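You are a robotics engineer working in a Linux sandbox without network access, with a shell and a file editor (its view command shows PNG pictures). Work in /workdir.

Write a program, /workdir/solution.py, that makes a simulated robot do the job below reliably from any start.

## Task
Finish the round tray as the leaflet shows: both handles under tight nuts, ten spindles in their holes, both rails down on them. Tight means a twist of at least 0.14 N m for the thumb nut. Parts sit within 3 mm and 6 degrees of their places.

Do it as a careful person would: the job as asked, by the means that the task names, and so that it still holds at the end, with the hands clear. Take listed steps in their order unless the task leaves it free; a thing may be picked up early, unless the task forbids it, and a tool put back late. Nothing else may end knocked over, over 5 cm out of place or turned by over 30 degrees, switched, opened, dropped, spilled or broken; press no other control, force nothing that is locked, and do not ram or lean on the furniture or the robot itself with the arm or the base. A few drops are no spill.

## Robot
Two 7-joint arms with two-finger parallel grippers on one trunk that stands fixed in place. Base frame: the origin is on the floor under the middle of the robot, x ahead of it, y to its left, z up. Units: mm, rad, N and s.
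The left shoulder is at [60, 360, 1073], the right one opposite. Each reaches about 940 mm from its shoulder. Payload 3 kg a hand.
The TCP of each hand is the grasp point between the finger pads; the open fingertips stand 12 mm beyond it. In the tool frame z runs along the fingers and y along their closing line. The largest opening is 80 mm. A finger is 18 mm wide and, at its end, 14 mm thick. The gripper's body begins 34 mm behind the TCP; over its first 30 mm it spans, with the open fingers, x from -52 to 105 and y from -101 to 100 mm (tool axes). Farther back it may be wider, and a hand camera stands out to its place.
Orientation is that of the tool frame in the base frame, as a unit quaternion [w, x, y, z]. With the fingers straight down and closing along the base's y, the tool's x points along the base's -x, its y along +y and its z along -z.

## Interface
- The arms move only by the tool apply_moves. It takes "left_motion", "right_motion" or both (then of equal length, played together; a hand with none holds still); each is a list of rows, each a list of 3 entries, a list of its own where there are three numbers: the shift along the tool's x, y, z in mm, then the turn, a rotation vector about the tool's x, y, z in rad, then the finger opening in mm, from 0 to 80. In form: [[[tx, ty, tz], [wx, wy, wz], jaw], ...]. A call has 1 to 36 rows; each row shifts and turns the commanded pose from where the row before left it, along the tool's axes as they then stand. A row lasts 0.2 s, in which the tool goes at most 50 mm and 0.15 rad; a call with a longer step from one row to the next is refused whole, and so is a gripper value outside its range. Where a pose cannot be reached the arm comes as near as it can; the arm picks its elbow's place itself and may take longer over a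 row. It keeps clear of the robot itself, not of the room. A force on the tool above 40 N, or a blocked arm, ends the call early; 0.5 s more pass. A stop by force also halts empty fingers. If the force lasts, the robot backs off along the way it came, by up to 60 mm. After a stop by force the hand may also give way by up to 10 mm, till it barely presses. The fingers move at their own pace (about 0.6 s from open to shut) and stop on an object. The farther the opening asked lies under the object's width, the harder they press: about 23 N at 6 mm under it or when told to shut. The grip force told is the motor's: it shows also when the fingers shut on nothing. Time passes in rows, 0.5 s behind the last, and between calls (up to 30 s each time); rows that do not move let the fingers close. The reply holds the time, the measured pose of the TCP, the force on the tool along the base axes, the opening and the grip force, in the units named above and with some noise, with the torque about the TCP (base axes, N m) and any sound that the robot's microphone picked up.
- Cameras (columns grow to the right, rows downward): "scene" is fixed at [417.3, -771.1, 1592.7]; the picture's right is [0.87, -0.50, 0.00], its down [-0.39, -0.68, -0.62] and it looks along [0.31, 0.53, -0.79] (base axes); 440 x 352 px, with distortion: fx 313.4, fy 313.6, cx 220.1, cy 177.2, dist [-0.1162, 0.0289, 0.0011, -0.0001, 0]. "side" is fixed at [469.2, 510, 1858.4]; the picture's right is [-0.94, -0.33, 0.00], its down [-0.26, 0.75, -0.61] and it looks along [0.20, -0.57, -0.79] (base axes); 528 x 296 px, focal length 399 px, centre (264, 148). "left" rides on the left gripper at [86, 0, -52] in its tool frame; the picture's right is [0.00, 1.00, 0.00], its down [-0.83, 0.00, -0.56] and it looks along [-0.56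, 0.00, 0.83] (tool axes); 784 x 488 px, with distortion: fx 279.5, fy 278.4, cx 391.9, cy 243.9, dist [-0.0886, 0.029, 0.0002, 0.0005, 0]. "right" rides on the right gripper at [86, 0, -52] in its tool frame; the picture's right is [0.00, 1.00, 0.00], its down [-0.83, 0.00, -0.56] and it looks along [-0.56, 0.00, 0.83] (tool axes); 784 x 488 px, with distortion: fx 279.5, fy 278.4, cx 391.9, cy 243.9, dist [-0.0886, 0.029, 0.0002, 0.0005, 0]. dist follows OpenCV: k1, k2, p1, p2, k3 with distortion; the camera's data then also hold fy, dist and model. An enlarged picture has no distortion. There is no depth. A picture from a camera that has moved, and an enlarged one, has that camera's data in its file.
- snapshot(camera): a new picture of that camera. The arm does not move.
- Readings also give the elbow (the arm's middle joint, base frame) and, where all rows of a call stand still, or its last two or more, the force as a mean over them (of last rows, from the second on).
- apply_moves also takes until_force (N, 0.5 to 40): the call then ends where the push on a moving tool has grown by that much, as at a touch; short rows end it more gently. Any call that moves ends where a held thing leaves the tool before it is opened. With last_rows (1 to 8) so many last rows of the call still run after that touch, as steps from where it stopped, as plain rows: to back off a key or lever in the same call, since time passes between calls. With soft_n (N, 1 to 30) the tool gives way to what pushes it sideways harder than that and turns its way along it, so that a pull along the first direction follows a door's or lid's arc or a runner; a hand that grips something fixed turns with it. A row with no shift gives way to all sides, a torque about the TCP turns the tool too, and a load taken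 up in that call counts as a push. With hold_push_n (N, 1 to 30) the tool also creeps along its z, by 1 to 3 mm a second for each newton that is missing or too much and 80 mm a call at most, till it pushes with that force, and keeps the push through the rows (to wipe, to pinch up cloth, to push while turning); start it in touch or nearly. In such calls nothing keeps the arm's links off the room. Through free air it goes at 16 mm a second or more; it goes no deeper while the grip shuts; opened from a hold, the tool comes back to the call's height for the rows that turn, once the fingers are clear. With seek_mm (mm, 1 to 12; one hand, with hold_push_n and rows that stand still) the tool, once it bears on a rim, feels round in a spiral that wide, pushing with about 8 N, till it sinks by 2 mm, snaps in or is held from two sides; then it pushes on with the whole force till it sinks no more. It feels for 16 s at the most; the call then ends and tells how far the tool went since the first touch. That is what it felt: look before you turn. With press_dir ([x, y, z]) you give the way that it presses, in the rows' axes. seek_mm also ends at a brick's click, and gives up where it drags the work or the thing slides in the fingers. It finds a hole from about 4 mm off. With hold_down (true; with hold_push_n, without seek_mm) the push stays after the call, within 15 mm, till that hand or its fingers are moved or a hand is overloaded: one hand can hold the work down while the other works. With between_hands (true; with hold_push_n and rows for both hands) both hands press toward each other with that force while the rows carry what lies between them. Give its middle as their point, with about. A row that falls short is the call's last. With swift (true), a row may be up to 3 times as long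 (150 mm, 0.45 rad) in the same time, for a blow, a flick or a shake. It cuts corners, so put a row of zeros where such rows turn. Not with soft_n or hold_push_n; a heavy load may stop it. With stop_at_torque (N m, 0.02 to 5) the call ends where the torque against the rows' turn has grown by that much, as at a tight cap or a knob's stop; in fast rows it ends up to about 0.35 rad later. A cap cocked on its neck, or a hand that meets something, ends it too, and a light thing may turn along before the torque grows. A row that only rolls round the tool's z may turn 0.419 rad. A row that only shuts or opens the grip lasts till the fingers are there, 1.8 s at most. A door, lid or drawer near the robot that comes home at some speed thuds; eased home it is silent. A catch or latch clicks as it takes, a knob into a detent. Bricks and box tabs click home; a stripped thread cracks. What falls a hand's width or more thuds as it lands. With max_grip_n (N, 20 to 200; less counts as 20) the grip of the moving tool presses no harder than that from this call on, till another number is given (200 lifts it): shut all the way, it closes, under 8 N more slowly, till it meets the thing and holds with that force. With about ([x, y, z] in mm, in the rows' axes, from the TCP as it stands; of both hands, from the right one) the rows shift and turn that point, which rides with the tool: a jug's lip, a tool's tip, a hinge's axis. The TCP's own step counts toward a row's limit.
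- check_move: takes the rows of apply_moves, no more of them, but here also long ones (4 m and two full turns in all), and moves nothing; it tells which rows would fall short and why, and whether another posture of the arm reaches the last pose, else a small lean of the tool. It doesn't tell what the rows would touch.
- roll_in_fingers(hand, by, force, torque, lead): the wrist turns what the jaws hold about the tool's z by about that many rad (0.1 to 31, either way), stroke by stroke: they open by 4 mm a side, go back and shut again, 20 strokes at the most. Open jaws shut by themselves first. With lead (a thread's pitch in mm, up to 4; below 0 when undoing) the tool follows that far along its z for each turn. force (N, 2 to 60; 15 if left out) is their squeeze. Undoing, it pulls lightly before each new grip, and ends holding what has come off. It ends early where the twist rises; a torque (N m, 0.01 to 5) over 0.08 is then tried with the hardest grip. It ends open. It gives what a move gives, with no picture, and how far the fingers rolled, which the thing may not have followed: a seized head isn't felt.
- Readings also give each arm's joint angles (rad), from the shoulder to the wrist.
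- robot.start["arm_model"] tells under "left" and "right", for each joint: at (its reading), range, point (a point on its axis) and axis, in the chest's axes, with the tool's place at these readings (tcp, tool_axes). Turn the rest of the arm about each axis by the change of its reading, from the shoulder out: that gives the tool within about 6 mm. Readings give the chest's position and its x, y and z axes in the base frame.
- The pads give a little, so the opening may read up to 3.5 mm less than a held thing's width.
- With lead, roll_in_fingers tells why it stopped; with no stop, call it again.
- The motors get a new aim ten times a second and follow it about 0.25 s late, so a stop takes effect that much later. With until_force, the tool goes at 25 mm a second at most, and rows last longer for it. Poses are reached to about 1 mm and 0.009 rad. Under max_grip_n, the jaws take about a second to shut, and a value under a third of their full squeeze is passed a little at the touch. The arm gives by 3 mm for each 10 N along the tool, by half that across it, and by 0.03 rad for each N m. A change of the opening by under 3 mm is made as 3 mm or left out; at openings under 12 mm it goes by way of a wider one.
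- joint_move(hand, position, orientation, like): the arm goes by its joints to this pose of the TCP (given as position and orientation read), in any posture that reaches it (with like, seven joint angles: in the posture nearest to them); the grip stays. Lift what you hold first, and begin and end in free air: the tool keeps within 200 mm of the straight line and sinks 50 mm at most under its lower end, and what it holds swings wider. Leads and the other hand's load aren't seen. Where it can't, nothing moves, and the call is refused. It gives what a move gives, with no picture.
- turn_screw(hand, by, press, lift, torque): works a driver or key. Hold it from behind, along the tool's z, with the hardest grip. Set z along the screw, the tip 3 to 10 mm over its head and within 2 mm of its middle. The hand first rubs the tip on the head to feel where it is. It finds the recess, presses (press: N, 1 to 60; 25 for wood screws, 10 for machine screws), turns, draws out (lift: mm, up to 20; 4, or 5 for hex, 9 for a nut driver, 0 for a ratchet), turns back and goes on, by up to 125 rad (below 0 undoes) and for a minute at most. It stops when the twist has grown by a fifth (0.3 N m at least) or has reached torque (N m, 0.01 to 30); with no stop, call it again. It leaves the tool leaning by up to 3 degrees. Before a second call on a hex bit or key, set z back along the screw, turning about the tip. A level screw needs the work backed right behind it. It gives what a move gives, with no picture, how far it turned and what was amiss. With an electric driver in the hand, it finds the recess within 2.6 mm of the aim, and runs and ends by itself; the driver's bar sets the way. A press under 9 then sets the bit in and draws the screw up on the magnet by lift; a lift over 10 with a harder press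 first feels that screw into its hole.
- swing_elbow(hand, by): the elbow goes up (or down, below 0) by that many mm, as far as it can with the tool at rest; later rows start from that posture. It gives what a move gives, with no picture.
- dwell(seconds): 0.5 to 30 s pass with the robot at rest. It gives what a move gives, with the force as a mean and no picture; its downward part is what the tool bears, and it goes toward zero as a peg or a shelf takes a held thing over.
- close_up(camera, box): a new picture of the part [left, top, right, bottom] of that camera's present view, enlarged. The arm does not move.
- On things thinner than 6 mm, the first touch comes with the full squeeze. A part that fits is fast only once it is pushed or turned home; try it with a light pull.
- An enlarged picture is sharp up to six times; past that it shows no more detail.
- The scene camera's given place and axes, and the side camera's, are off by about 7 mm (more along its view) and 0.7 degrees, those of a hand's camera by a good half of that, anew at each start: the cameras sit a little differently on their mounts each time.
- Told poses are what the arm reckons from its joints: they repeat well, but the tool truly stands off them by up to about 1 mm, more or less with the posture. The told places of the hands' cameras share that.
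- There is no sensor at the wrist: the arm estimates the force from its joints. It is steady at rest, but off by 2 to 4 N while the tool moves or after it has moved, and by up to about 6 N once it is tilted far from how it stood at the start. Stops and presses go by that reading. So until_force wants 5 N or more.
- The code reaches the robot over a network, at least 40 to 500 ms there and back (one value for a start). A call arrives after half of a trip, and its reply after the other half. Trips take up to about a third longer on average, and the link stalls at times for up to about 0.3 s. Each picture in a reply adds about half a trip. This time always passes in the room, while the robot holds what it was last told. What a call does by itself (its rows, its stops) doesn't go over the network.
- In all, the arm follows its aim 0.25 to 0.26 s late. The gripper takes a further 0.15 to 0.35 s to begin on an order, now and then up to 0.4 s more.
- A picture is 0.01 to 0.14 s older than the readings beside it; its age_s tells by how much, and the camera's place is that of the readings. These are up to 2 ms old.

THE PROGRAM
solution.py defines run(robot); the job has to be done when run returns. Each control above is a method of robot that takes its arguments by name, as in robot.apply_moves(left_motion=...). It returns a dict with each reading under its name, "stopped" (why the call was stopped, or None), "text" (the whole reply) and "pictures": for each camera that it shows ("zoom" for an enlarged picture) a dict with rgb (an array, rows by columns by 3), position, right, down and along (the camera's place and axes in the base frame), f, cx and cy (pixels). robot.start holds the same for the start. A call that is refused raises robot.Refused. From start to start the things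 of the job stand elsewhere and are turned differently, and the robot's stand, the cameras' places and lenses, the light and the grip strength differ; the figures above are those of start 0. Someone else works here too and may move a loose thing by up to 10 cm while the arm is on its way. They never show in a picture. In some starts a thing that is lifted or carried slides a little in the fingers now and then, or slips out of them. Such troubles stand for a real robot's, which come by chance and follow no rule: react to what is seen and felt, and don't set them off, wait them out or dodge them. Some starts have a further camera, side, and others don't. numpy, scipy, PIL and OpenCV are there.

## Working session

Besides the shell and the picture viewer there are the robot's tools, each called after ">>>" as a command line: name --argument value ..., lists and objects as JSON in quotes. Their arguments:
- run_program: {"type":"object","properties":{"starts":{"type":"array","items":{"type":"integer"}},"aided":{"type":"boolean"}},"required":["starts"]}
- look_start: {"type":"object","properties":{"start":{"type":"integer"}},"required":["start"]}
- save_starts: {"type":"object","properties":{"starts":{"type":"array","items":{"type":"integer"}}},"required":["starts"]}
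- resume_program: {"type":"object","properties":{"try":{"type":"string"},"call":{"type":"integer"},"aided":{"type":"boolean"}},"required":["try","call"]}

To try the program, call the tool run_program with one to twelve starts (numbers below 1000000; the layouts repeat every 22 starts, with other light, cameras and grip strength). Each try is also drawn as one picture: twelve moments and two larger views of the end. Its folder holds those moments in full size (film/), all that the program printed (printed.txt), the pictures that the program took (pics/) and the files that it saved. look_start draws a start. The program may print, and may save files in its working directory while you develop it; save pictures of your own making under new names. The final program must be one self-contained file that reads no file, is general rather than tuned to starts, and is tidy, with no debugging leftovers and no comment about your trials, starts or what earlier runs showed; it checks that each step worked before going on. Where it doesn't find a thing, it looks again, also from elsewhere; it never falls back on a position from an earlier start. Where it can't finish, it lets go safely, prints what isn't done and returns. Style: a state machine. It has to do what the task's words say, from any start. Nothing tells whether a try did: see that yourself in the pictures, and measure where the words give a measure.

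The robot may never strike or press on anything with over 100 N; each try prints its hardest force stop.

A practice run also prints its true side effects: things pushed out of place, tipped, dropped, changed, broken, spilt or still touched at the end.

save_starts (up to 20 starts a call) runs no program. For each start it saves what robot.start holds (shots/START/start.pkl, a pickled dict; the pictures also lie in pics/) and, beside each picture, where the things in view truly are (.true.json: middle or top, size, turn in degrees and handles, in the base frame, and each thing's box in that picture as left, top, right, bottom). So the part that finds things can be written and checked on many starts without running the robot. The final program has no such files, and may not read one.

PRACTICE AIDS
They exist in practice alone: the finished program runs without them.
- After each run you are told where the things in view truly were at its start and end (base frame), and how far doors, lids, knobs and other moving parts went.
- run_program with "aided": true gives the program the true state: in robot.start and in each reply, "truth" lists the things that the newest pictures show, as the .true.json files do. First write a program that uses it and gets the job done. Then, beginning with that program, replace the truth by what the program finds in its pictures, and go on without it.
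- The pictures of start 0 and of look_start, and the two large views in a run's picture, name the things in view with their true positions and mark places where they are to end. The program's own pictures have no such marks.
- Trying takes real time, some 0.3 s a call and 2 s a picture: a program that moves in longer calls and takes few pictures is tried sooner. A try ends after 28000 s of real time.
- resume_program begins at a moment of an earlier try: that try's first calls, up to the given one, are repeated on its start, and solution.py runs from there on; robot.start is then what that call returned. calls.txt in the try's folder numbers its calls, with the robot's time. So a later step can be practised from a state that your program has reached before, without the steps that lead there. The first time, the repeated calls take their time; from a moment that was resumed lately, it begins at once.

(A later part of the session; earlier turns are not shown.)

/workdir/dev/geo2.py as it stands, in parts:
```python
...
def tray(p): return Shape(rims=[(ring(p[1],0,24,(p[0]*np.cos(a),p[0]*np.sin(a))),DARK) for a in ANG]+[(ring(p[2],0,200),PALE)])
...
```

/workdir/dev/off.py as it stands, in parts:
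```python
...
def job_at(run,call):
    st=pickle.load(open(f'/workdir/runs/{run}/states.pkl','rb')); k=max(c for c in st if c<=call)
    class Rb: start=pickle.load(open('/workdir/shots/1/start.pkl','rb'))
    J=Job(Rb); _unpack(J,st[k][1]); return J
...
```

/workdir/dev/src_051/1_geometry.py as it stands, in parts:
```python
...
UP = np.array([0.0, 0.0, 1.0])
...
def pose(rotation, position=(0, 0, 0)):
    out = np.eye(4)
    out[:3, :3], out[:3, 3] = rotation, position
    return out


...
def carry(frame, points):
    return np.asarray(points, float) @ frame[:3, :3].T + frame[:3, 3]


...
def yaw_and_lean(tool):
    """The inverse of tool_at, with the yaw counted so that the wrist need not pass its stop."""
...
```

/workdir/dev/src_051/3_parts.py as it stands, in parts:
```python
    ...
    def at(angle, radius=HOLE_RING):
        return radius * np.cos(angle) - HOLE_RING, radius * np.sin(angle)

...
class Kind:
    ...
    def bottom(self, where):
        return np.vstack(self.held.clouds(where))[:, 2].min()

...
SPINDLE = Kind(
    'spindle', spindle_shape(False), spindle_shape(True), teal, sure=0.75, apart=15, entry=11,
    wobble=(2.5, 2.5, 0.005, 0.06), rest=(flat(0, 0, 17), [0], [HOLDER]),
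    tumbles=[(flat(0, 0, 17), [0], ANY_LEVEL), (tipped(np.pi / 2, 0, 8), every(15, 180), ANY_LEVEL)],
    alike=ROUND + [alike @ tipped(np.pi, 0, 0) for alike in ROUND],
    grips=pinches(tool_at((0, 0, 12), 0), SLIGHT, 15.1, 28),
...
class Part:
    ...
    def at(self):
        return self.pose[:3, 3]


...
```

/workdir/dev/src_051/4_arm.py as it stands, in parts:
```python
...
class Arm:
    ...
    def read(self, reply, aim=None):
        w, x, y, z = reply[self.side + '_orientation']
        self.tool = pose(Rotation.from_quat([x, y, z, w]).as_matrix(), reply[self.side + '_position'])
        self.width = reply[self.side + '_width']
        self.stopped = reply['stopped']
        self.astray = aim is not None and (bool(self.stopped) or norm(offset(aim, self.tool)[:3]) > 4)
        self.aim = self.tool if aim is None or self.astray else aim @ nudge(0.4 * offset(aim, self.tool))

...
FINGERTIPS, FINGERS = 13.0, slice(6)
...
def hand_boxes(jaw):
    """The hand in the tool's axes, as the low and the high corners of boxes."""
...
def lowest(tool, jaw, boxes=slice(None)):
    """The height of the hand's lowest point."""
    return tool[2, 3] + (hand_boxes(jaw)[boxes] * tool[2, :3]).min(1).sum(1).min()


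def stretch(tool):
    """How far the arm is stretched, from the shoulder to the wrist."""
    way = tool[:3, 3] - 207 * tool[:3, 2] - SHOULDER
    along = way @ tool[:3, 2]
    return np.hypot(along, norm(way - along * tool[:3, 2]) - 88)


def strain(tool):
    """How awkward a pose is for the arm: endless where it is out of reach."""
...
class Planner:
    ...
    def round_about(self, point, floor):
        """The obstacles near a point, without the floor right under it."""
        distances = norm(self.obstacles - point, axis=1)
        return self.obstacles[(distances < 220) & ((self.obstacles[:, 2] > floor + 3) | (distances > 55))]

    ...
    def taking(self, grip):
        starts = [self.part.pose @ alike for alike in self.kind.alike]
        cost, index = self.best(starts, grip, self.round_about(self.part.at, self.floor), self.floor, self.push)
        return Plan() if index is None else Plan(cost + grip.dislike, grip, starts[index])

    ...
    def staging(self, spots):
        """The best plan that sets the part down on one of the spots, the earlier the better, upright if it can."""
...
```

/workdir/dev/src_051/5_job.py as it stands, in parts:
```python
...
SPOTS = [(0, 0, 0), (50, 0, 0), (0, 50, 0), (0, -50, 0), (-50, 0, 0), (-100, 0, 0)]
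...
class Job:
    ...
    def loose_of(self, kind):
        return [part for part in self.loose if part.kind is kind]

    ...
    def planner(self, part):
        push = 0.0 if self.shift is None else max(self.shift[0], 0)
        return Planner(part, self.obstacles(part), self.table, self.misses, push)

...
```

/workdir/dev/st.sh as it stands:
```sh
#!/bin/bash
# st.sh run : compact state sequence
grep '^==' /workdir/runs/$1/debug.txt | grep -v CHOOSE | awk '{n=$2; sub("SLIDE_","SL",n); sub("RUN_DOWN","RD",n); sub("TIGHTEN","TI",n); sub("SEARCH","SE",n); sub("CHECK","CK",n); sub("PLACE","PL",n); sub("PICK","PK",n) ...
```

>>> run_program --starts '[55,56,57,58,59,60,61,62,63,64,65,66]'

```text
start 55: the program ran to its end; ended at 1547 s after 843 calls; force stops 0; side effects: none; picture: runs/051_start55/film.png
truly, at the start (base frame, mm): rose tray board middle [745.0, -261.0, 747.0], turned -93.0 degrees; spindle middle [870.0, 100.0, 758.0], turned -90.0 degrees; spindle middle [870.0, 35.0, 758.0], turned -90.0 degrees; spindle middle [870.0, -30.0, 758.0], turned -90.0 degrees; spindle middle [815.0, 100.0, 758.0], turned -90.0 degrees; spindle middle [815.0, 35.0, 758.0], turned -90.0 degrees; spindle middle [815.0, -30.0, 758.0], turned -90.0 degrees; spindle middle [760.0, 100.0, 758.0], turned -90.0 degrees; spindle middle [760.0, 35.0, 758.0], turned -90.0 degrees; spindle middle [760.0, -30.0, 758.0], turned -90.0 degrees; spindle middle [705.0, 100.0, 758.0], turned -90.0 degrees; curved rail middle [761.0, -493.0, 736.0], turned 1.0 degrees; bow handle middle [763.0, -601.0, 748.0], turned -89.0 degrees; curved rail middle [762.0, -545.0, 736.0], turned 1.0 degrees; bow handle middle [765.0, -646.0, 748.0], turned -89.0 degrees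; thumb nut middle [652.0, 110.0, 739.0], turned 0.0 degrees
truly, at the end (base frame, mm): rose tray board middle [733.0, -270.0, 747.0], turned -93.0 degrees; spindle middle [866.0, -324.0, 777.0], turned -105.0 degrees; spindle middle [876.0, -276.0, 777.0], turned 162.0 degrees; spindle middle [847.0, -183.0, 777.0], turned -116.0 degrees; spindle middle [870.0, -227.0, 777.0], turned 161.0 degrees; spindle middle [620.0, -357.0, 777.0], turned 147.0 degrees; spindle middle [602.0, -215.0, 777.0], turned -107.0 degrees; spindle middle [629.0, -173.0, 777.0], turned -108.0 degrees; spindle middle [839.0, -366.0, 777.0], turned 132.0 degrees; spindle middle [597.0, -313.0, 777.0], turned -123.0 degrees; spindle middle [591.0, -263.0, 777.0], turned -108.0 degrees; curved rail middle [858.0, -275.0, 801.0], turned -93.0 degrees; bow handle middle [740.0, -148.0, 779.0], turned 86.0 degrees; curved rail middle [609.0, -265.0, 801.0], turned 88.0 degrees; bow handle middle [729.0, -391.0, 779.0], turned -93.0 degrees; thumb nut middle [786.0, -394.0, 773.0], turned -46.0 degrees
The tray is finished.

start 56: the program ran to its end; ended at 1838 s after 892 calls; force stops 0; side effects: none; picture: runs/051_start56/film.png
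truly, at the start (base frame, mm): rose tray board middle [762.0, -266.0, 747.0], turned -85.0 degrees; spindle middle [870.0, 100.0, 758.0], turned -90.0 degrees; spindle middle [870.0, 35.0, 758.0], turned -90.0 degrees; spindle middle [870.0, -30.0, 758.0], turned -90.0 degrees; spindle middle [815.0, 100.0, 758.0], turned -90.0 degrees; spindle middle [815.0, 35.0, 758.0], turned -90.0 degrees; spindle middle [815.0, -30.0, 758.0], turned -90.0 degrees; spindle middle [760.0, 100.0, 758.0], turned -90.0 degrees; spindle middle [760.0, 35.0, 758.0], turned -90.0 degrees; spindle middle [760.0, -30.0, 758.0], turned -90.0 degrees; spindle middle [705.0, 100.0, 758.0], turned -90.0 degrees; curved rail middle [741.0, -502.0, 736.0], turned 2.0 degrees; bow handle middle [744.0, -609.0, 748.0], turned -88.0 degrees; curved rail middle [743.0, -554.0, 736.0], turned 2.0 degrees; bow handle middle [745.0, -654.0, 748.0], turned -88.0 degrees; thumb nut middle [652.0, 110.0, 739.0], turned 0.0 degrees
truly, at the end (base frame, mm): rose tray board middle [741.0, -265.0, 747.0], turned -87.0 degrees; spindle middle [878.0, -307.0, 777.0], turned 152.0 degrees; spindle middle [884.0, -258.0, 777.0], turned 153.0 degrees; spindle middle [846.0, -168.0, 777.0], turned -102.0 degrees; spindle middle [873.0, -209.0, 777.0], turned 168.0 degrees; spindle middle [637.0, -362.0, 777.0], turned 154.0 degrees; spindle middle [605.0, -222.0, 777.0], turned -117.0 degrees; spindle middle [627.0, -178.0, 777.0], turned -103.0 degrees; spindle middle [855.0, -351.0, 777.0], turned 153.0 degrees; spindle middle [609.0, -320.0, 777.0], turned -117.0 degrees; spindle middle [599.0, -272.0, 777.0], turned -117.0 degrees; curved rail middle [866.0, -258.0, 801.0], turned -87.0 degrees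; bow handle middle [736.0, -143.0, 779.0], turned 92.0 degrees; curved rail middle [617.0, -271.0, 801.0], turned 93.0 degrees; bow handle middle [747.0, -386.0, 779.0], turned -87.0 degrees; thumb nut middle [805.0, -384.0, 773.0], turned -41.0 degrees
The tray is finished.

start 57: the program ran to its end; ended at 1861 s after 1018 calls; force stops 0; side effects: none; picture: runs/051_start57/film.png
truly, at the start (base frame, mm): rose tray board middle [770.0, -271.0, 747.0], turned -91.0 degrees; spindle middle [871.0, 90.0, 758.0], turned -95.0 degrees; spindle middle [866.0, 26.0, 758.0], turned -95.0 degrees; spindle middle [860.0, -39.0, 758.0], turned -95.0 degrees; spindle middle [816.0, 95.0, 758.0], turned -95.0 degrees; spindle middle [811.0, 31.0, 758.0], turned -95.0 degrees; spindle middle [805.0, -34.0, 758.0], turned -95.0 degrees; spindle middle [762.0, 100.0, 758.0], turned -95.0 degrees; spindle middle [756.0, 35.0, 758.0], turned -95.0 degrees; spindle middle [750.0, -29.0, 758.0], turned -95.0 degrees; spindle middle [707.0, 105.0, 758.0], turned -95.0 degrees; curved rail middle [777.0, -497.0, 736.0], turned 1.0 degrees; bow handle middle [779.0, -604.0, 748.0], turned -89.0 degrees; curved rail middle [778.0, -549.0, 736.0], turned 1.0 degrees; bow handle middle [780.0, -649.0, 748.0], turned -89.0 degrees; thumb nut middle [655.0, 120.0, 739.0], turned -5.0 degrees
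truly, at the end (base frame, mm): rose tray board middle [759.0, -283.0, 747.0], turned -96.0 degrees; spindle middle [888.0, -345.0, 777.0], turned 115.0 degrees; spindle middle [902.0, -297.0, 777.0], turned 159.0 degrees; spindle middle [877.0, -202.0, 777.0], turned -107.0 degrees; spindle middle [898.0, -247.0, 777.0], turned 129.0 degrees; spindle middle [641.0, -363.0, 777.0], turned 129.0 degrees; spindle middle [631.0, -221.0, 777.0], turned -111.0 degrees; spindle middle [660.0, -180.0, 777.0], turned -110.0 degrees; spindle middle [859.0, -385.0, 777.0], turned 125.0 degrees; spindle middle [620.0, -318.0, 777.0], turned -141.0 degrees; spindle middle [617.0, -269.0, 777.0], turned -143.0 degrees; curved rail middle [883.0, -295.0, 801.0], turned -95.0 degrees; bow handle middle [771.0, -162.0, 779.0], turned 84.0 degrees; curved rail middle [636.0, -270.0, 801.0], turned 84.0 degrees; bow handle middle [748.0, -404.0, 779.0], turned -96.0 degrees; thumb nut middle [805.0, -410.0, 773.0], turned -51.0 degrees
The tray is finished.

start 58: the program ran to its end; ended at 1808 s after 980 calls; force stops 0; side effects: none; picture: runs/051_start58/film.png
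truly, at the start (base frame, mm): rose tray board middle [754.0, -260.0, 747.0], turned -87.0 degrees; spindle middle [872.0, 106.0, 758.0], turned -91.0 degrees; spindle middle [871.0, 41.0, 758.0], turned -91.0 degrees; spindle middle [869.0, -24.0, 758.0], turned -91.0 degrees; spindle middle [817.0, 107.0, 758.0], turned -91.0 degrees; spindle middle [816.0, 42.0, 758.0], turned -91.0 degrees; spindle middle [814.0, -23.0, 758.0], turned -91.0 degrees; spindle middle [762.0, 108.0, 758.0], turned -91.0 degrees; spindle middle [761.0, 43.0, 758.0], turned -91.0 degrees; spindle middle [760.0, -22.0, 758.0], turned -91.0 degrees; spindle middle [707.0, 109.0, 758.0], turned -91.0 degrees; curved rail middle [758.0, -501.0, 736.0], turned -3.0 degrees; bow handle middle [753.0, -609.0, 748.0], turned -93.0 degrees; curved rail middle [756.0, -553.0, 736.0], turned -3.0 degrees; bow handle middle [751.0, -653.0, 748.0], turned -93.0 degrees; thumb nut middle [654.0, 120.0, 739.0], turned -1.0 degrees
truly, at the end (base frame, mm): rose tray board middle [733.0, -255.0, 747.0], turned -90.0 degrees; spindle middle [867.0, -304.0, 777.0], turned 134.0 degrees; spindle middle [876.0, -255.0, 777.0], turned -135.0 degrees; spindle middle [842.0, -163.0, 777.0], turned -45.0 degrees; spindle middle [867.0, -206.0, 777.0], turned 168.0 degrees; spindle middle [624.0, -348.0, 777.0], turned 149.0 degrees; spindle middle [598.0, -207.0, 777.0], turned -106.0 degrees; spindle middle [623.0, -164.0, 777.0], turned -129.0 degrees; spindle middle [843.0, -347.0, 777.0], turned 133.0 degrees; spindle middle [590.0, -256.0, 777.0], turned -120.0 degrees; spindle middle [599.0, -305.0, 777.0], turned -102.0 degrees; curved rail middle [858.0, -255.0, 801.0], turned -90.0 degrees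; bow handle middle [733.0, -134.0, 779.0], turned 90.0 degrees; curved rail middle [608.0, -256.0, 801.0], turned 90.0 degrees; bow handle middle [734.0, -377.0, 779.0], turned -90.0 degrees; thumb nut middle [792.0, -377.0, 773.0], turned -40.0 degrees
The tray is finished.

start 59: the program ran to its end; ended at 1842 s after 1001 calls; force stops 0; side effects: none; picture: runs/051_start59/film.png
truly, at the start (base frame, mm): rose tray board middle [765.0, -274.0, 747.0], turned -91.0 degrees; spindle middle [870.0, 100.0, 758.0], turned -90.0 degrees; spindle middle [870.0, 35.0, 758.0], turned -90.0 degrees; spindle middle [870.0, -30.0, 758.0], turned -90.0 degrees; spindle middle [815.0, 100.0, 758.0], turned -90.0 degrees; spindle middle [815.0, 35.0, 758.0], turned -90.0 degrees; spindle middle [815.0, -30.0, 758.0], turned -90.0 degrees; spindle middle [760.0, 100.0, 758.0], turned -90.0 degrees; spindle middle [760.0, 35.0, 758.0], turned -90.0 degrees; spindle middle [760.0, -30.0, 758.0], turned -90.0 degrees; spindle middle [705.0, 100.0, 758.0], turned -90.0 degrees; curved rail middle [765.0, -501.0, 736.0], turned 1.0 degrees; bow handle middle [767.0, -609.0, 748.0], turned -89.0 degrees; curved rail middle [766.0, -553.0, 736.0], turned 1.0 degrees; bow handle middle [768.0, -654.0, 748.0], turned -89.0 degrees; thumb nut middle [652.0, 110.0, 739.0], turned 0.0 degrees
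truly, at the end (base frame, mm): rose tray board middle [750.0, -276.0, 747.0], turned -94.0 degrees; spindle middle [881.0, -334.0, 777.0], turned 145.0 degrees; spindle middle [893.0, -286.0, 777.0], turned 145.0 degrees; spindle middle [867.0, -191.0, 777.0], turned -111.0 degrees; spindle middle [888.0, -236.0, 777.0], turned 145.0 degrees; spindle middle [635.0, -360.0, 777.0], turned 146.0 degrees; spindle middle [620.0, -217.0, 777.0], turned -110.0 degrees; spindle middle [648.0, -176.0, 777.0], turned -109.0 degrees; spindle middle [853.0, -375.0, 777.0], turned 146.0 degrees; spindle middle [613.0, -315.0, 777.0], turned -123.0 degrees; spindle middle [608.0, -265.0, 777.0], turned -108.0 degrees; curved rail middle [875.0, -284.0, 801.0], turned -94.0 degrees; bow handle middle [760.0, -155.0, 779.0], turned 86.0 degrees; curved rail middle [626.0, -267.0, 801.0], turned 86.0 degrees; bow handle middle [742.0, -397.0, 779.0], turned -94.0 degrees; thumb nut middle [800.0, -401.0, 773.0], turned 153.0 degrees
The tray is finished.

start 60: the program ran to its end; ended at 1974 s after 1200 calls; force stops 0; side effects: none; picture: runs/051_start60/film.png
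truly, at the start (base frame, mm): rose tray board middle [751.0, -280.0, 747.0], turned -90.0 degrees; spindle middle [870.0, 100.0, 758.0], turned -90.0 degrees; spindle middle [870.0, 35.0, 758.0], turned -90.0 degrees; spindle middle [870.0, -30.0, 758.0], turned -90.0 degrees; spindle middle [815.0, 100.0, 758.0], turned -90.0 degrees; spindle middle [815.0, 35.0, 758.0], turned -90.0 degrees; spindle middle [815.0, -30.0, 758.0], turned -90.0 degrees; spindle middle [760.0, 100.0, 758.0], turned -90.0 degrees; spindle middle [760.0, 35.0, 758.0], turned -90.0 degrees; spindle middle [760.0, -30.0, 758.0], turned -90.0 degrees; spindle middle [705.0, 100.0, 758.0], turned -90.0 degrees; curved rail middle [767.0, -499.0, 736.0], turned -1.0 degrees; bow handle middle [766.0, -607.0, 748.0], turned -91.0 degrees; curved rail middle [767.0, -551.0, 736.0], turned -1.0 degrees; bow handle middle [765.0, -652.0, 748.0], turned -91.0 degrees; thumb nut middle [652.0, 110.0, 739.0], turned 0.0 degrees
truly, at the end (base frame, mm): rose tray board middle [730.0, -267.0, 747.0], turned -93.0 degrees; spindle middle [861.0, -324.0, 777.0], turned 146.0 degrees; spindle middle [873.0, -276.0, 777.0], turned 146.0 degrees; spindle middle [845.0, -182.0, 777.0], turned -109.0 degrees; spindle middle [867.0, -226.0, 777.0], turned 146.0 degrees; spindle middle [616.0, -353.0, 777.0], turned 146.0 degrees; spindle middle [599.0, -211.0, 777.0], turned -108.0 degrees; spindle middle [626.0, -169.0, 777.0], turned -109.0 degrees; spindle middle [834.0, -365.0, 777.0], turned 147.0 degrees; spindle middle [593.0, -309.0, 777.0], turned -124.0 degrees; spindle middle [588.0, -259.0, 777.0], turned -109.0 degrees; curved rail middle [855.0, -275.0, 801.0], turned -93.0 degrees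; bow handle middle [738.0, -146.0, 779.0], turned 87.0 degrees; curved rail middle [606.0, -260.0, 801.0], turned 87.0 degrees; bow handle middle [723.0, -388.0, 779.0], turned -93.0 degrees; thumb nut middle [781.0, -392.0, 773.0], turned -48.0 degrees
The tray is finished.

start 61: the program ran to its end; ended at 2473 s after 1298 calls; force stops 0; side effects: none; picture: runs/051_start61/film.png
truly, at the start (base frame, mm): rose tray board middle [745.0, -253.0, 747.0], turned -91.0 degrees; spindle middle [870.0, 100.0, 758.0], turned -90.0 degrees; spindle middle [870.0, 35.0, 758.0], turned -90.0 degrees; spindle middle [870.0, -30.0, 758.0], turned -90.0 degrees; spindle middle [815.0, 100.0, 758.0], turned -90.0 degrees; spindle middle [815.0, 35.0, 758.0], turned -90.0 degrees; spindle middle [815.0, -30.0, 758.0], turned -90.0 degrees; spindle middle [760.0, 100.0, 758.0], turned -90.0 degrees; spindle middle [760.0, 35.0, 758.0], turned -90.0 degrees; spindle middle [760.0, -30.0, 758.0], turned -90.0 degrees; spindle middle [705.0, 100.0, 758.0], turned -90.0 degrees; curved rail middle [766.0, -501.0, 736.0], turned -3.0 degrees; bow handle middle [760.0, -609.0, 748.0], turned -93.0 degrees; curved rail middle [763.0, -553.0, 736.0], turned -3.0 degrees; bow handle middle [758.0, -654.0, 748.0], turned -93.0 degrees; thumb nut middle [652.0, 110.0, 739.0], turned 0.0 degrees
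truly, at the end (base frame, mm): rose tray board middle [727.0, -315.0, 747.0], turned -94.0 degrees; spindle middle [857.0, -373.0, 777.0], turned 146.0 degrees; spindle middle [869.0, -325.0, 777.0], turned 161.0 degrees; spindle middle [784.0, -133.0, 728.0], turned 76.0 degrees; spindle middle [864.0, -276.0, 777.0], turned 161.0 degrees; spindle middle [589.0, -354.0, 777.0], turned 63.0 degrees; spindle middle [623.0, -215.0, 777.0], turned -108.0 degrees; spindle middle [842.0, -230.0, 777.0], turned -108.0 degrees; spindle middle [829.0, -414.0, 777.0], turned 145.0 degrees; spindle middle [583.0, -305.0, 777.0], turned -108.0 degrees; spindle middle [595.0, -257.0, 777.0], turned -109.0 degrees; curved rail middle [851.0, -324.0, 801.0], turned -94.0 degrees; bow handle middle [735.0, -194.0, 779.0], turned 86.0 degrees; curved rail middle [763.0, -553.0, 736.0], turned -3.0 degrees; bow handle middle [718.0, -435.0, 779.0], turned -94.0 degrees; thumb nut middle [776.0, -440.0, 773.0], turned -47.0 degrees
Not done: near spindle 5, near rail.

start 62: the program ran to its end; ended at 1689 s after 853 calls; force stops 0; side effects: none; picture: runs/051_start62/film.png
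truly, at the start (base frame, mm): rose tray board middle [777.0, -262.0, 747.0], turned -90.0 degrees; spindle middle [867.0, 111.0, 758.0], turned -86.0 degrees; spindle middle [872.0, 46.0, 758.0], turned -86.0 degrees; spindle middle [877.0, -19.0, 758.0], turned -86.0 degrees; spindle middle [812.0, 107.0, 758.0], turned -86.0 degrees; spindle middle [817.0, 42.0, 758.0], turned -86.0 degrees; spindle middle [822.0, -23.0, 758.0], turned -86.0 degrees; spindle middle [757.0, 103.0, 758.0], turned -86.0 degrees; spindle middle [762.0, 38.0, 758.0], turned -86.0 degrees; spindle middle [767.0, -27.0, 758.0], turned -86.0 degrees; spindle middle [702.0, 98.0, 758.0], turned -86.0 degrees; curved rail middle [746.0, -510.0, 736.0], turned -7.0 degrees; bow handle middle [734.0, -617.0, 748.0], turned -97.0 degrees; curved rail middle [740.0, -562.0, 736.0], turned -7.0 degrees; bow handle middle [728.0, -662.0, 748.0], turned -97.0 degrees; thumb nut middle [649.0, 104.0, 739.0], turned 4.0 degrees
truly, at the end (base frame, mm): rose tray board middle [759.0, -252.0, 747.0], turned -93.0 degrees; spindle middle [890.0, -309.0, 777.0], turned 149.0 degrees; spindle middle [902.0, -260.0, 777.0], turned 151.0 degrees; spindle middle [873.0, -167.0, 777.0], turned -105.0 degrees; spindle middle [895.0, -211.0, 777.0], turned 165.0 degrees; spindle middle [644.0, -338.0, 777.0], turned 151.0 degrees; spindle middle [628.0, -195.0, 777.0], turned -104.0 degrees; spindle middle [655.0, -154.0, 777.0], turned -104.0 degrees; spindle middle [862.0, -351.0, 777.0], turned 164.0 degrees; spindle middle [622.0, -293.0, 777.0], turned -119.0 degrees; spindle middle [616.0, -244.0, 777.0], turned -85.0 degrees; curved rail middle [883.0, -259.0, 801.0], turned -93.0 degrees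; bow handle middle [766.0, -131.0, 779.0], turned 86.0 degrees; curved rail middle [634.0, -244.0, 801.0], turned 87.0 degrees; bow handle middle [752.0, -374.0, 779.0], turned -93.0 degrees; thumb nut middle [810.0, -377.0, 773.0], turned -40.0 degrees
The tray is finished.

start 63: the program ran to its end; ended at 1887 s after 883 calls; force stops 0; side effects: none; picture: runs/051_start63/film.png
truly, at the start (base frame, mm): rose tray board middle [765.0, -265.0, 747.0], turned -90.0 degrees; spindle middle [866.0, 118.0, 758.0], turned -83.0 degrees; spindle middle [874.0, 54.0, 758.0], turned -83.0 degrees; spindle middle [883.0, -11.0, 758.0], turned -83.0 degrees; spindle middle [811.0, 111.0, 758.0], turned -83.0 degrees; spindle middle [820.0, 47.0, 758.0], turned -83.0 degrees; spindle middle [828.0, -18.0, 758.0], turned -83.0 degrees; spindle middle [757.0, 104.0, 758.0], turned -83.0 degrees; spindle middle [765.0, 40.0, 758.0], turned -83.0 degrees; spindle middle [774.0, -25.0, 758.0], turned -83.0 degrees; spindle middle [702.0, 97.0, 758.0], turned -83.0 degrees; curved rail middle [792.0, -496.0, 736.0], turned -1.0 degrees; bow handle middle [791.0, -604.0, 748.0], turned -91.0 degrees; curved rail middle [792.0, -548.0, 736.0], turned -1.0 degrees; bow handle middle [791.0, -649.0, 748.0], turned -91.0 degrees; thumb nut middle [648.0, 100.0, 739.0], turned 7.0 degrees
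truly, at the end (base frame, mm): rose tray board middle [754.0, -287.0, 747.0], turned -95.0 degrees; spindle middle [883.0, -347.0, 777.0], turned 154.0 degrees; spindle middle [896.0, -299.0, 777.0], turned 161.0 degrees; spindle middle [870.0, -204.0, 777.0], turned -110.0 degrees; spindle middle [892.0, -249.0, 777.0], turned 160.0 degrees; spindle middle [637.0, -369.0, 777.0], turned 151.0 degrees; spindle middle [624.0, -227.0, 777.0], turned -103.0 degrees; spindle middle [652.0, -186.0, 777.0], turned -104.0 degrees; spindle middle [855.0, -388.0, 777.0], turned 161.0 degrees; spindle middle [615.0, -324.0, 777.0], turned -118.0 degrees; spindle middle [611.0, -275.0, 777.0], turned -103.0 degrees; curved rail middle [878.0, -297.0, 801.0], turned -95.0 degrees; bow handle middle [765.0, -166.0, 779.0], turned 85.0 degrees; curved rail middle [630.0, -276.0, 801.0], turned 85.0 degrees; bow handle middle [744.0, -408.0, 779.0], turned -95.0 degrees; thumb nut middle [801.0, -413.0, 773.0], turned -51.0 degrees
The tray is finished.

start 64: the program ran to its end; ended at 1574 s after 847 calls; force stops 0; side effects: none; picture: runs/051_start64/film.png
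truly, at the start (base frame, mm): rose tray board middle [765.0, -265.0, 747.0], turned -90.0 degrees; spindle middle [874.0, 97.0, 758.0], turned -95.0 degrees; spindle middle [868.0, 32.0, 758.0], turned -95.0 degrees; spindle middle [861.0, -33.0, 758.0], turned -95.0 degrees; spindle middle [819.0, 102.0, 758.0], turned -95.0 degrees; spindle middle [813.0, 37.0, 758.0], turned -95.0 degrees; spindle middle [807.0, -28.0, 758.0], turned -95.0 degrees; spindle middle [764.0, 107.0, 758.0], turned -95.0 degrees; spindle middle [758.0, 42.0, 758.0], turned -95.0 degrees; spindle middle [752.0, -22.0, 758.0], turned -95.0 degrees; spindle middle [709.0, 112.0, 758.0], turned -95.0 degrees; curved rail middle [792.0, -497.0, 736.0], turned -4.0 degrees; bow handle middle [786.0, -605.0, 748.0], turned -94.0 degrees; curved rail middle [789.0, -549.0, 736.0], turned -4.0 degrees; bow handle middle [783.0, -650.0, 748.0], turned -94.0 degrees; thumb nut middle [658.0, 127.0, 739.0], turned -5.0 degrees
truly, at the end (base frame, mm): rose tray board middle [744.0, -258.0, 747.0], turned -92.0 degrees; spindle middle [876.0, -312.0, 777.0], turned 135.0 degrees; spindle middle [887.0, -264.0, 777.0], turned 136.0 degrees; spindle middle [857.0, -171.0, 777.0], turned -112.0 degrees; spindle middle [880.0, -214.0, 777.0], turned 158.0 degrees; spindle middle [631.0, -346.0, 777.0], turned 142.0 degrees; spindle middle [612.0, -204.0, 777.0], turned -111.0 degrees; spindle middle [638.0, -162.0, 777.0], turned -113.0 degrees; spindle middle [850.0, -354.0, 777.0], turned 133.0 degrees; spindle middle [608.0, -302.0, 777.0], turned -128.0 degrees; spindle middle [601.0, -253.0, 777.0], turned -113.0 degrees; curved rail middle [868.0, -263.0, 801.0], turned -92.0 degrees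; bow handle middle [749.0, -137.0, 779.0], turned 88.0 degrees; curved rail middle [620.0, -254.0, 801.0], turned 88.0 degrees; bow handle middle [739.0, -380.0, 779.0], turned -92.0 degrees; thumb nut middle [798.0, -382.0, 773.0], turned -51.0 degrees
The tray is finished.

start 65: the program ran to its end; ended at 1703 s after 856 calls; force stops 0; side effects: none; picture: runs/051_start65/film.png
truly, at the start (base frame, mm): rose tray board middle [766.0, -266.0, 747.0], turned -89.0 degrees; spindle middle [866.0, 103.0, 758.0], turned -87.0 degrees; spindle middle [869.0, 38.0, 758.0], turned -87.0 degrees; spindle middle [872.0, -27.0, 758.0], turned -87.0 degrees; spindle middle [811.0, 100.0, 758.0], turned -87.0 degrees; spindle middle [814.0, 35.0, 758.0], turned -87.0 degrees; spindle middle [817.0, -30.0, 758.0], turned -87.0 degrees; spindle middle [756.0, 97.0, 758.0], turned -87.0 degrees; spindle middle [759.0, 33.0, 758.0], turned -87.0 degrees; spindle middle [762.0, -32.0, 758.0], turned -87.0 degrees; spindle middle [701.0, 95.0, 758.0], turned -87.0 degrees; curved rail middle [751.0, -500.0, 736.0], turned 1.0 degrees; bow handle middle [752.0, -608.0, 748.0], turned -89.0 degrees; curved rail middle [751.0, -552.0, 736.0], turned 1.0 degrees; bow handle middle [752.0, -653.0, 748.0], turned -89.0 degrees; thumb nut middle [648.0, 102.0, 739.0], turned 3.0 degrees
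truly, at the end (base frame, mm): rose tray board middle [755.0, -276.0, 747.0], turned -92.0 degrees; spindle middle [887.0, -328.0, 777.0], turned 151.0 degrees; spindle middle [898.0, -280.0, 777.0], turned 165.0 degrees; spindle middle [867.0, -187.0, 777.0], turned -104.0 degrees; spindle middle [891.0, -231.0, 777.0], turned 150.0 degrees; spindle middle [642.0, -365.0, 777.0], turned 151.0 degrees; spindle middle [622.0, -223.0, 777.0], turned -103.0 degrees; spindle middle [648.0, -181.0, 777.0], turned -103.0 degrees; spindle middle [861.0, -371.0, 777.0], turned 152.0 degrees; spindle middle [619.0, -321.0, 777.0], turned -119.0 degrees; spindle middle [612.0, -272.0, 777.0], turned -120.0 degrees; curved rail middle [879.0, -279.0, 801.0], turned -92.0 degrees; bow handle middle [757.0, -154.0, 779.0], turned 88.0 degrees; curved rail middle [630.0, -272.0, 801.0], turned 88.0 degrees; bow handle middle [752.0, -398.0, 779.0], turned -91.0 degrees; thumb nut middle [809.0, -399.0, 773.0], turned -40.0 degrees
The tray is finished.

start 66: the program ran to its end; ended at 1612 s after 848 calls; force stops 0; side effects: none; picture: runs/051_start66/film.png
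truly, at the start (base frame, mm): rose tray board middle [757.0, -256.0, 747.0], turned -87.0 degrees; spindle middle [872.0, 112.0, 758.0], turned -89.0 degrees; spindle middle [874.0, 47.0, 758.0], turned -89.0 degrees; spindle middle [875.0, -18.0, 758.0], turned -89.0 degrees; spindle middle [817.0, 111.0, 758.0], turned -89.0 degrees; spindle middle [819.0, 46.0, 758.0], turned -89.0 degrees; spindle middle [820.0, -19.0, 758.0], turned -89.0 degrees; spindle middle [762.0, 109.0, 758.0], turned -89.0 degrees; spindle middle [764.0, 44.0, 758.0], turned -89.0 degrees; spindle middle [765.0, -21.0, 758.0], turned -89.0 degrees; spindle middle [707.0, 108.0, 758.0], turned -89.0 degrees; curved rail middle [760.0, -493.0, 736.0], turned 4.0 degrees; bow handle middle [767.0, -600.0, 748.0], turned -86.0 degrees; curved rail middle [764.0, -545.0, 736.0], turned 4.0 degrees; bow handle middle [770.0, -645.0, 748.0], turned -86.0 degrees; thumb nut middle [654.0, 117.0, 739.0], turned 1.0 degrees
truly, at the end (base frame, mm): rose tray board middle [746.0, -258.0, 747.0], turned -89.0 degrees; spindle middle [881.0, -304.0, 777.0], turned 152.0 degrees; spindle middle [888.0, -255.0, 777.0], turned 153.0 degrees; spindle middle [852.0, -163.0, 777.0], turned -101.0 degrees; spindle middle [878.0, -206.0, 777.0], turned 167.0 degrees; spindle middle [639.0, -353.0, 777.0], turned 153.0 degrees; spindle middle [611.0, -212.0, 777.0], turned -102.0 degrees; spindle middle [634.0, -169.0, 777.0], turned -103.0 degrees; spindle middle [857.0, -347.0, 777.0], turned 153.0 degrees; spindle middle [613.0, -310.0, 777.0], turned -118.0 degrees; spindle middle [603.0, -262.0, 777.0], turned -133.0 degrees; curved rail middle [870.0, -255.0, 801.0], turned -89.0 degrees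; bow handle middle [743.0, -137.0, 779.0], turned 91.0 degrees; curved rail middle [621.0, -261.0, 801.0], turned 91.0 degrees; bow handle middle [748.0, -379.0, 779.0], turned -89.0 degrees; thumb nut middle [807.0, -379.0, 773.0], turned -39.0 degrees
The tray is finished.
```

```bash
cd /workdir; cat > /tmp/sp.sh <<'E'
#!/bin/bash
awk -v a=${2:-0} -v b=${3:-99999} '/^== /{c=$4} {if(c>=a&&c<=b)print}' /workdir/runs/$1/debug.txt | grep -E "DROP|left the tool|heard|plan |zoom|loose|== (SET_DOWN|SLIDE_T|LEAVE|INSPECT|SEARCH)" | sed -E "s/[hrn]\([^)]*\) ?//g; s/s\([0-9]+,-?[0-9]+,75[789]\) ?//g; s/\. +/ /g; s/ +/ /g; s/ cpu[0-9]+//; s/ y-?[0-9.]+ \[[^]]*\] f .*STOP/ STOP/" | grep -vE "plan (nut|handle)|cost 0\.[0-9]|^ loose $" | cut -c1-140 | uniq
E
chmod +x /tmp/sp.sh; /tmp/sp.sh 051_start61 400 | awk '/SEARCH/{printf "SE%s ",$4; next} {print}'; for s in 57 58 59 60; do echo "-- $s"; grep -E "left the tool|heard" runs/051_start$s/debug.txt | sed -E 's/ +/ /g; s/ y-?[0-9.]+ \[[^]]*\] f \[[^]]*\]//; s/\(right hand.*measured one//' | cut -c1-120; dev/st.sh 051_start$s | tr ' ' '\n' | grep -E "SE|SET" | tr '\n' ' '; echo; done
```

```text
 plan spindle cost 1.4 w15 [760 35 770.] y3.66 [0.1 0.06] -> far spindle 1 [ 779 -352 789.] y1.48 [-0.01 -0.12]
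SE533  plan spindle cost 3.1 w15 [760 100 771.] y3.67 [0.26 0.15] -> far spindle 2 [ 808 -311 789.] y1.49 [-0.03 -0.3 ]
 plan spindle cost 1.4 w15 [760 36 771.] y3.66 [0.1 0.06] -> far spindle 3 [ 820 -263 789.] y1.75 [ 0.02 -0.12]
 #631 t1184 apply n8 [ 779.5 -108.7 863.5] STOP stopped in row 3 (right hand): the held thing left the tool; the commanded pose is now the m
SE633  fallen spindle zoom 0.95 [ 786.4 -122.1 728.3] tilt 90
 loose s(786,-122,728 t90)
== SLIDE_TRAY call 702 t1291 near spindle 1 try0
SE724  plan spindle cost 3.6 w15 [705 36 771.] y3.67 [0.31 0.18] -> near spindle 4 [ 592 -294 790.] y1.54 [-0.01 -0.36]
 #822 t1488 apply n25 [734 -70.5 865.4] STOP stopped in row 8 (right hand): the held thing left the tool; the commanded pose is now the meas
SE824 SE845 SE853 SE861 SE869 SE877 SE885 SE893 == SLIDE_TRAY call 901 t1663 near spindle 4 try1
SE923  fallen spindle zoom 0.92 [ 783.9 -133.4 728.4] tilt 90
 fallen spindle zoom 0.94 [ 757.7 -106.9 728.5] tilt 90
 loose s(784,-133,728 t90) s(758,-107,728 t90)
 plan spindle cost 19.9 w55 [ 759 -101 738.] y1.34 [ 0 -0.] -> stage t90 [ 629 -309 778.] y1.57 [0 0.]
== SET_DOWN call 963 t1784 near spindle 4 try2
SE970  fallen spindle zoom 0.90 [ 629.3 -307.6 768.7] tilt 90
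 loose s(783,-134,728 t90) s(629,-308,769 t90)
== SLIDE_TRAY call 991 t1836 near spindle 4 try2
SE1013  fallen spindle zoom 0.93 [ 729.7 -244 768.8] tilt 90
 loose s(730,-244,769 t90)
 plan spindle cost 8.2 w15 [ 718 -244 778.] y3.10 [ 0.78 -0.03] -> near spindle 4 [ 593 -303 789.] y1.53 [0.03 0.8 ]
SE1059 SE1068 SE1088 SE1096 SE1104 SE1112 SE1120 == SLIDE_TRAY call 1128 t2112 near spindle 5 try0
SE1150  fallen spindle zoom 0.93 [ 784 -133.4 728.8] tilt 90
 loose s(784,-133,729 t90)
SE1170  loose s(784,-133,729 t90)
SE1178  loose s(784,-133,728 t90)
SE1186  loose s(784,-133,728 t90)
SE1194  loose s(784,-133,728 t90)
SE1202  loose s(784,-133,728 t90)
SE1210  loose s(784,-133,728 t90)
== SLIDE_TRAY call 1218 t2297 near spindle 5 try0
SE1240  loose s(785,-133,728 t90)
SE1248  loose s(785,-133,728 t90)
SE1256  loose s(784,-133,728 t90)
SE1264  loose s(784,-133,728 t90)
SE1272  loose s(784,-133,728 t90)
SE1280  loose s(784,-133,728 t90)
SE1288  loose s(784,-133,728 t90)
== LEAVE call 1296 t2463 near spindle 5 try0
-- 57
 #751 t1393 apply n16 [607. 36.3 863.1] w 0.0 g20 STOP stopped in row 3  
SE19 SE507 SE753 SE885 SE914 SE951 
-- 58
 #68 t144 apply n3 [ 750.7 -653.3 820.1] w 0.0 g19 STOP stopped in row 3  
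 #209 t422 apply n26 [652.1 19.2 833.1] w 0.0 g20 STOP stopped in row 1  
 #784 t1472 apply n16 [591. -67.1 863.4] w 0.0 g19 STOP stopped in row 7  ['heard: thud']
SE19 SE70 SE211 SE564 SE786 SE811 SET_DOWN840 SE847 
-- 59
SE19 SE390 SE534 
-- 60
SE19 SE666 SE1103 SE1160 
```

```bash
cd /workdir; cat > /tmp/d1.py <<'E'
exec(open('/workdir/dev/off.py').read())
J=job_at('051_start61',1170)
p=J.loose_of(SPINDLE)[0]; print(p.pose, 'table',J.table, 'floor',SPINDLE.bottom(p.pose),'tray',J.tray[:3,3],'misses',[m[:3,3] for m in J.misses])
print('holder',J.holder.min(0),J.holder.max(0),J.holder_slid)
P=J.planner(p)
near=P.round_about(p.at,P.floor); d=norm(near[:,:2]-p.at[:2],axis=1); print(near[np.argsort(d)][:4])
for g in SPINDLE.grips+SPINDLE.rescues:
    pl=P.taking(g)
    if pl.grip is not None: print(round(pl.cost,1), g.width,(pl.start@g.tool)[:3,3], yaw_and_lean(pl.start@g.tool))
print(P.staging(carry(J.tray,SPOTS)).cost)
E
python3 /tmp/d1.py
```

```text
[[   0.01    0.24    0.97  783.96]
 [  -0.      0.97   -0.24 -133.38]
 [  -1.      0.      0.01  728.76]
 [   0.      0.      0.      1.  ]] table 720.1785842163514 floor 720.6433087821584 tray [ 630.34 -314.74  759.68] misses []
holder [609.59 -75.39 729.12] [888.33 145.26 741.12] [-12.   -0.5   0. ]
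[[785.21 -75.14 729.12]
 [780.06 -75.15 729.12]
 [790.37 -75.14 729.12]
 [774.9  -75.16 729.12]]
inf
```

```bash
cd /workdir; cat >> /tmp/d1.py <<'E'
def why(tool,jaw):
    boxes=hand_boxes(jaw); pts=np.vstack([near[near[:,2]>tool[2,3]-70+r]-r*UP for r in (0,15,30,50)]); q=carry(inv(tool),pts)[:,None]
    g=norm(np.maximum(np.maximum(boxes[:,0]-q,q-boxes[:,1]),0),axis=2); i,j=np.unravel_index(g.argmin(),g.shape); return round(g.min(),1),j,pts[i].round()
for g in SPINDLE.rescues[-3:]:
    for al in SPINDLE.alike:
        t=p.pose@al@g.tool
        if t[2,2]<-.8: print(t[:3,3].round(), round(yaw_and_lean(t)[0],2), yaw_and_lean(t)[1], 'strain %.1f'%strain(t),'str %.0f'%stretch(t), why(t,g.jaw), 'low %.1f %.1f'%(lowest(t,g.jaw,FINGERS)-P.floor, lowest(t,g.jaw)-J.table))
E
python3 /tmp/d1.py | tail -31
```

```text
inf
[ 785. -130.  736.] -1.82 [-0.12 -0.51] strain inf str 747 (np.float64(0.0), np.int64(8), array([796., -40., 741.])) low -1.5 -1.0
[ 784. -131.  736.] -1.82 [-0.06 -0.26] strain inf str 712 (np.float64(15.3), np.int64(8), array([806., -19., 741.])) low 0.3 0.8
[ 784. -133.  737.] -1.82 [ 0.01 -0.  ] strain inf str 682 (np.float64(31.7), np.int64(7), array([ 737., -195.,  760.])) low 2.6 3.1
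[ 783. -135.  736.] -1.82 [0.07 0.25] strain inf str 659 (np.float64(11.0), np.int64(7), array([ 743., -212.,  807.])) low 0.3 0.8
[ 783. -137.  736.] -1.81 [0.13 0.51] strain inf str 645 (np.float64(0.0), np.int64(9), array([ 728., -222.,  807.])) low -1.5 -1.0
[ 785. -130.  736.] 1.32 [-0.12 -0.51] strain inf str 747 (np.float64(7.3), np.int64(7), array([786., -60., 741.])) low -1.5 -1.0
[ 784. -131.  736.] 1.32 [-0.06 -0.26] strain inf str 712 (np.float64(4.3), np.int64(8), array([ 746., -214.,  807.])) low 0.3 0.8
[ 784. -133.  737.] 1.33 [ 0.01 -0.  ] strain 0.1 str 682 (np.float64(0.0), np.int64(8), array([ 744., -231.,  789.])) low 2.6 3.1
[ 783. -135.  736.] 1.33 [0.07 0.25] strain 1.3 str 659 (np.float64(0.0), np.int64(8), array([ 744., -241.,  760.])) low 0.3 0.8
[ 783. -137.  736.] 1.33 [0.13 0.51] strain 2.9 str 645 (np.float64(0.0), np.int64(9), array([ 728., -222.,  807.])) low -1.5 -1.0
[ 784. -133.  740.] -1.82 [-0.12 -0.51] strain inf str 744 (np.float64(0.0), np.int64(8), array([796., -35., 741.])) low 2.8 3.2
[ 783. -136.  739.] -1.82 [-0.06 -0.26] strain inf str 708 (np.float64(18.4), np.int64(8), array([806., -24., 741.])) low 3.4 3.8
[ 783. -139.  738.] -1.82 [ 0.01 -0.  ] strain inf str 679 (np.float64(28.3), np.int64(7), array([ 741., -211.,  807.])) low 4.3 4.8
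[ 782. -141.  737.] -1.82 [0.07 0.25] strain inf str 657 (np.float64(5.7), np.int64(7), array([ 743., -212.,  807.])) low 0.5 1.0
[ 782. -143.  734.] -1.81 [0.13 0.51] strain inf str 643 (np.float64(0.0), np.int64(9), array([ 728., -222.,  807.])) low -2.7 -2.3
[ 786. -124.  734.] 1.32 [-0.12 -0.51] strain inf str 750 (np.float64(6.0), np.int64(7), array([786., -55., 741.])) low -2.7 -2.3
[ 786. -126.  737.] 1.32 [-0.06 -0.26] strain inf str 715 (np.float64(7.9), np.int64(8), array([ 745., -213.,  807.])) low 0.5 1.0
[ 785. -128.  738.] 1.33 [ 0.01 -0.  ] strain 0.1 str 684 (np.float64(0.0), np.int64(8), array([ 746., -225.,  794.])) low 4.3 4.8
[ 785. -131.  739.] 1.33 [0.07 0.25] strain 1.3 str 661 (np.float64(0.0), np.int64(8), array([ 744., -231.,  789.])) low 3.4 3.8
[ 784. -133.  740.] 1.33 [0.13 0.51] strain 2.9 str 645 (np.float64(0.0), np.int64(9), array([ 728., -216.,  807.])) low 2.8 3.2
[ 786. -124.  734.] -1.82 [-0.12 -0.51] strain inf str 750 (np.float64(0.0), np.int64(8), array([796., -35., 741.])) low -2.7 -2.3
[ 786. -126.  737.] -1.82 [-0.06 -0.26] strain inf str 715 (np.float64(15.5), np.int64(8), array([806., -14., 741.])) low 0.5 1.0
[ 785. -128.  738.] -1.82 [ 0.01 -0.  ] strain inf str 684 (np.float64(32.4), np.int64(3), array([744., -75., 729.])) low 4.3 4.8
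[ 785. -131.  739.] -1.82 [0.07 0.25] strain inf str 661 (np.float64(16.3), np.int64(7), array([ 741., -211.,  807.])) low 3.4 3.8
[ 784. -133.  740.] -1.81 [0.13 0.51] strain inf str 645 (np.float64(0.0), np.int64(9), array([ 728., -216.,  807.])) low 2.8 3.2
[ 784. -133.  740.] 1.32 [-0.12 -0.51] strain inf str 744 (np.float64(12.0), np.int64(7), array([781., -60., 741.])) low 2.8 3.2
[ 783. -136.  739.] 1.32 [-0.06 -0.26] strain inf str 708 (np.float64(5.9), np.int64(8), array([ 746., -214.,  807.])) low 3.4 3.8
[ 783. -139.  738.] 1.33 [ 0.01 -0.  ] strain 0.1 str 679 (np.float64(0.0), np.int64(8), array([ 744., -231.,  789.])) low 4.3 4.8
[ 782. -141.  737.] 1.33 [0.07 0.25] strain 1.3 str 657 (np.float64(0.0), np.int64(8), array([ 741., -246.,  760.])) low 0.5 1.0
[ 782. -143.  734.] 1.33 [0.13 0.51] strain 2.9 str 643 (np.float64(0.0), np.int64(9), array([ 728., -222.,  807.])) low -2.7 -2.3
```

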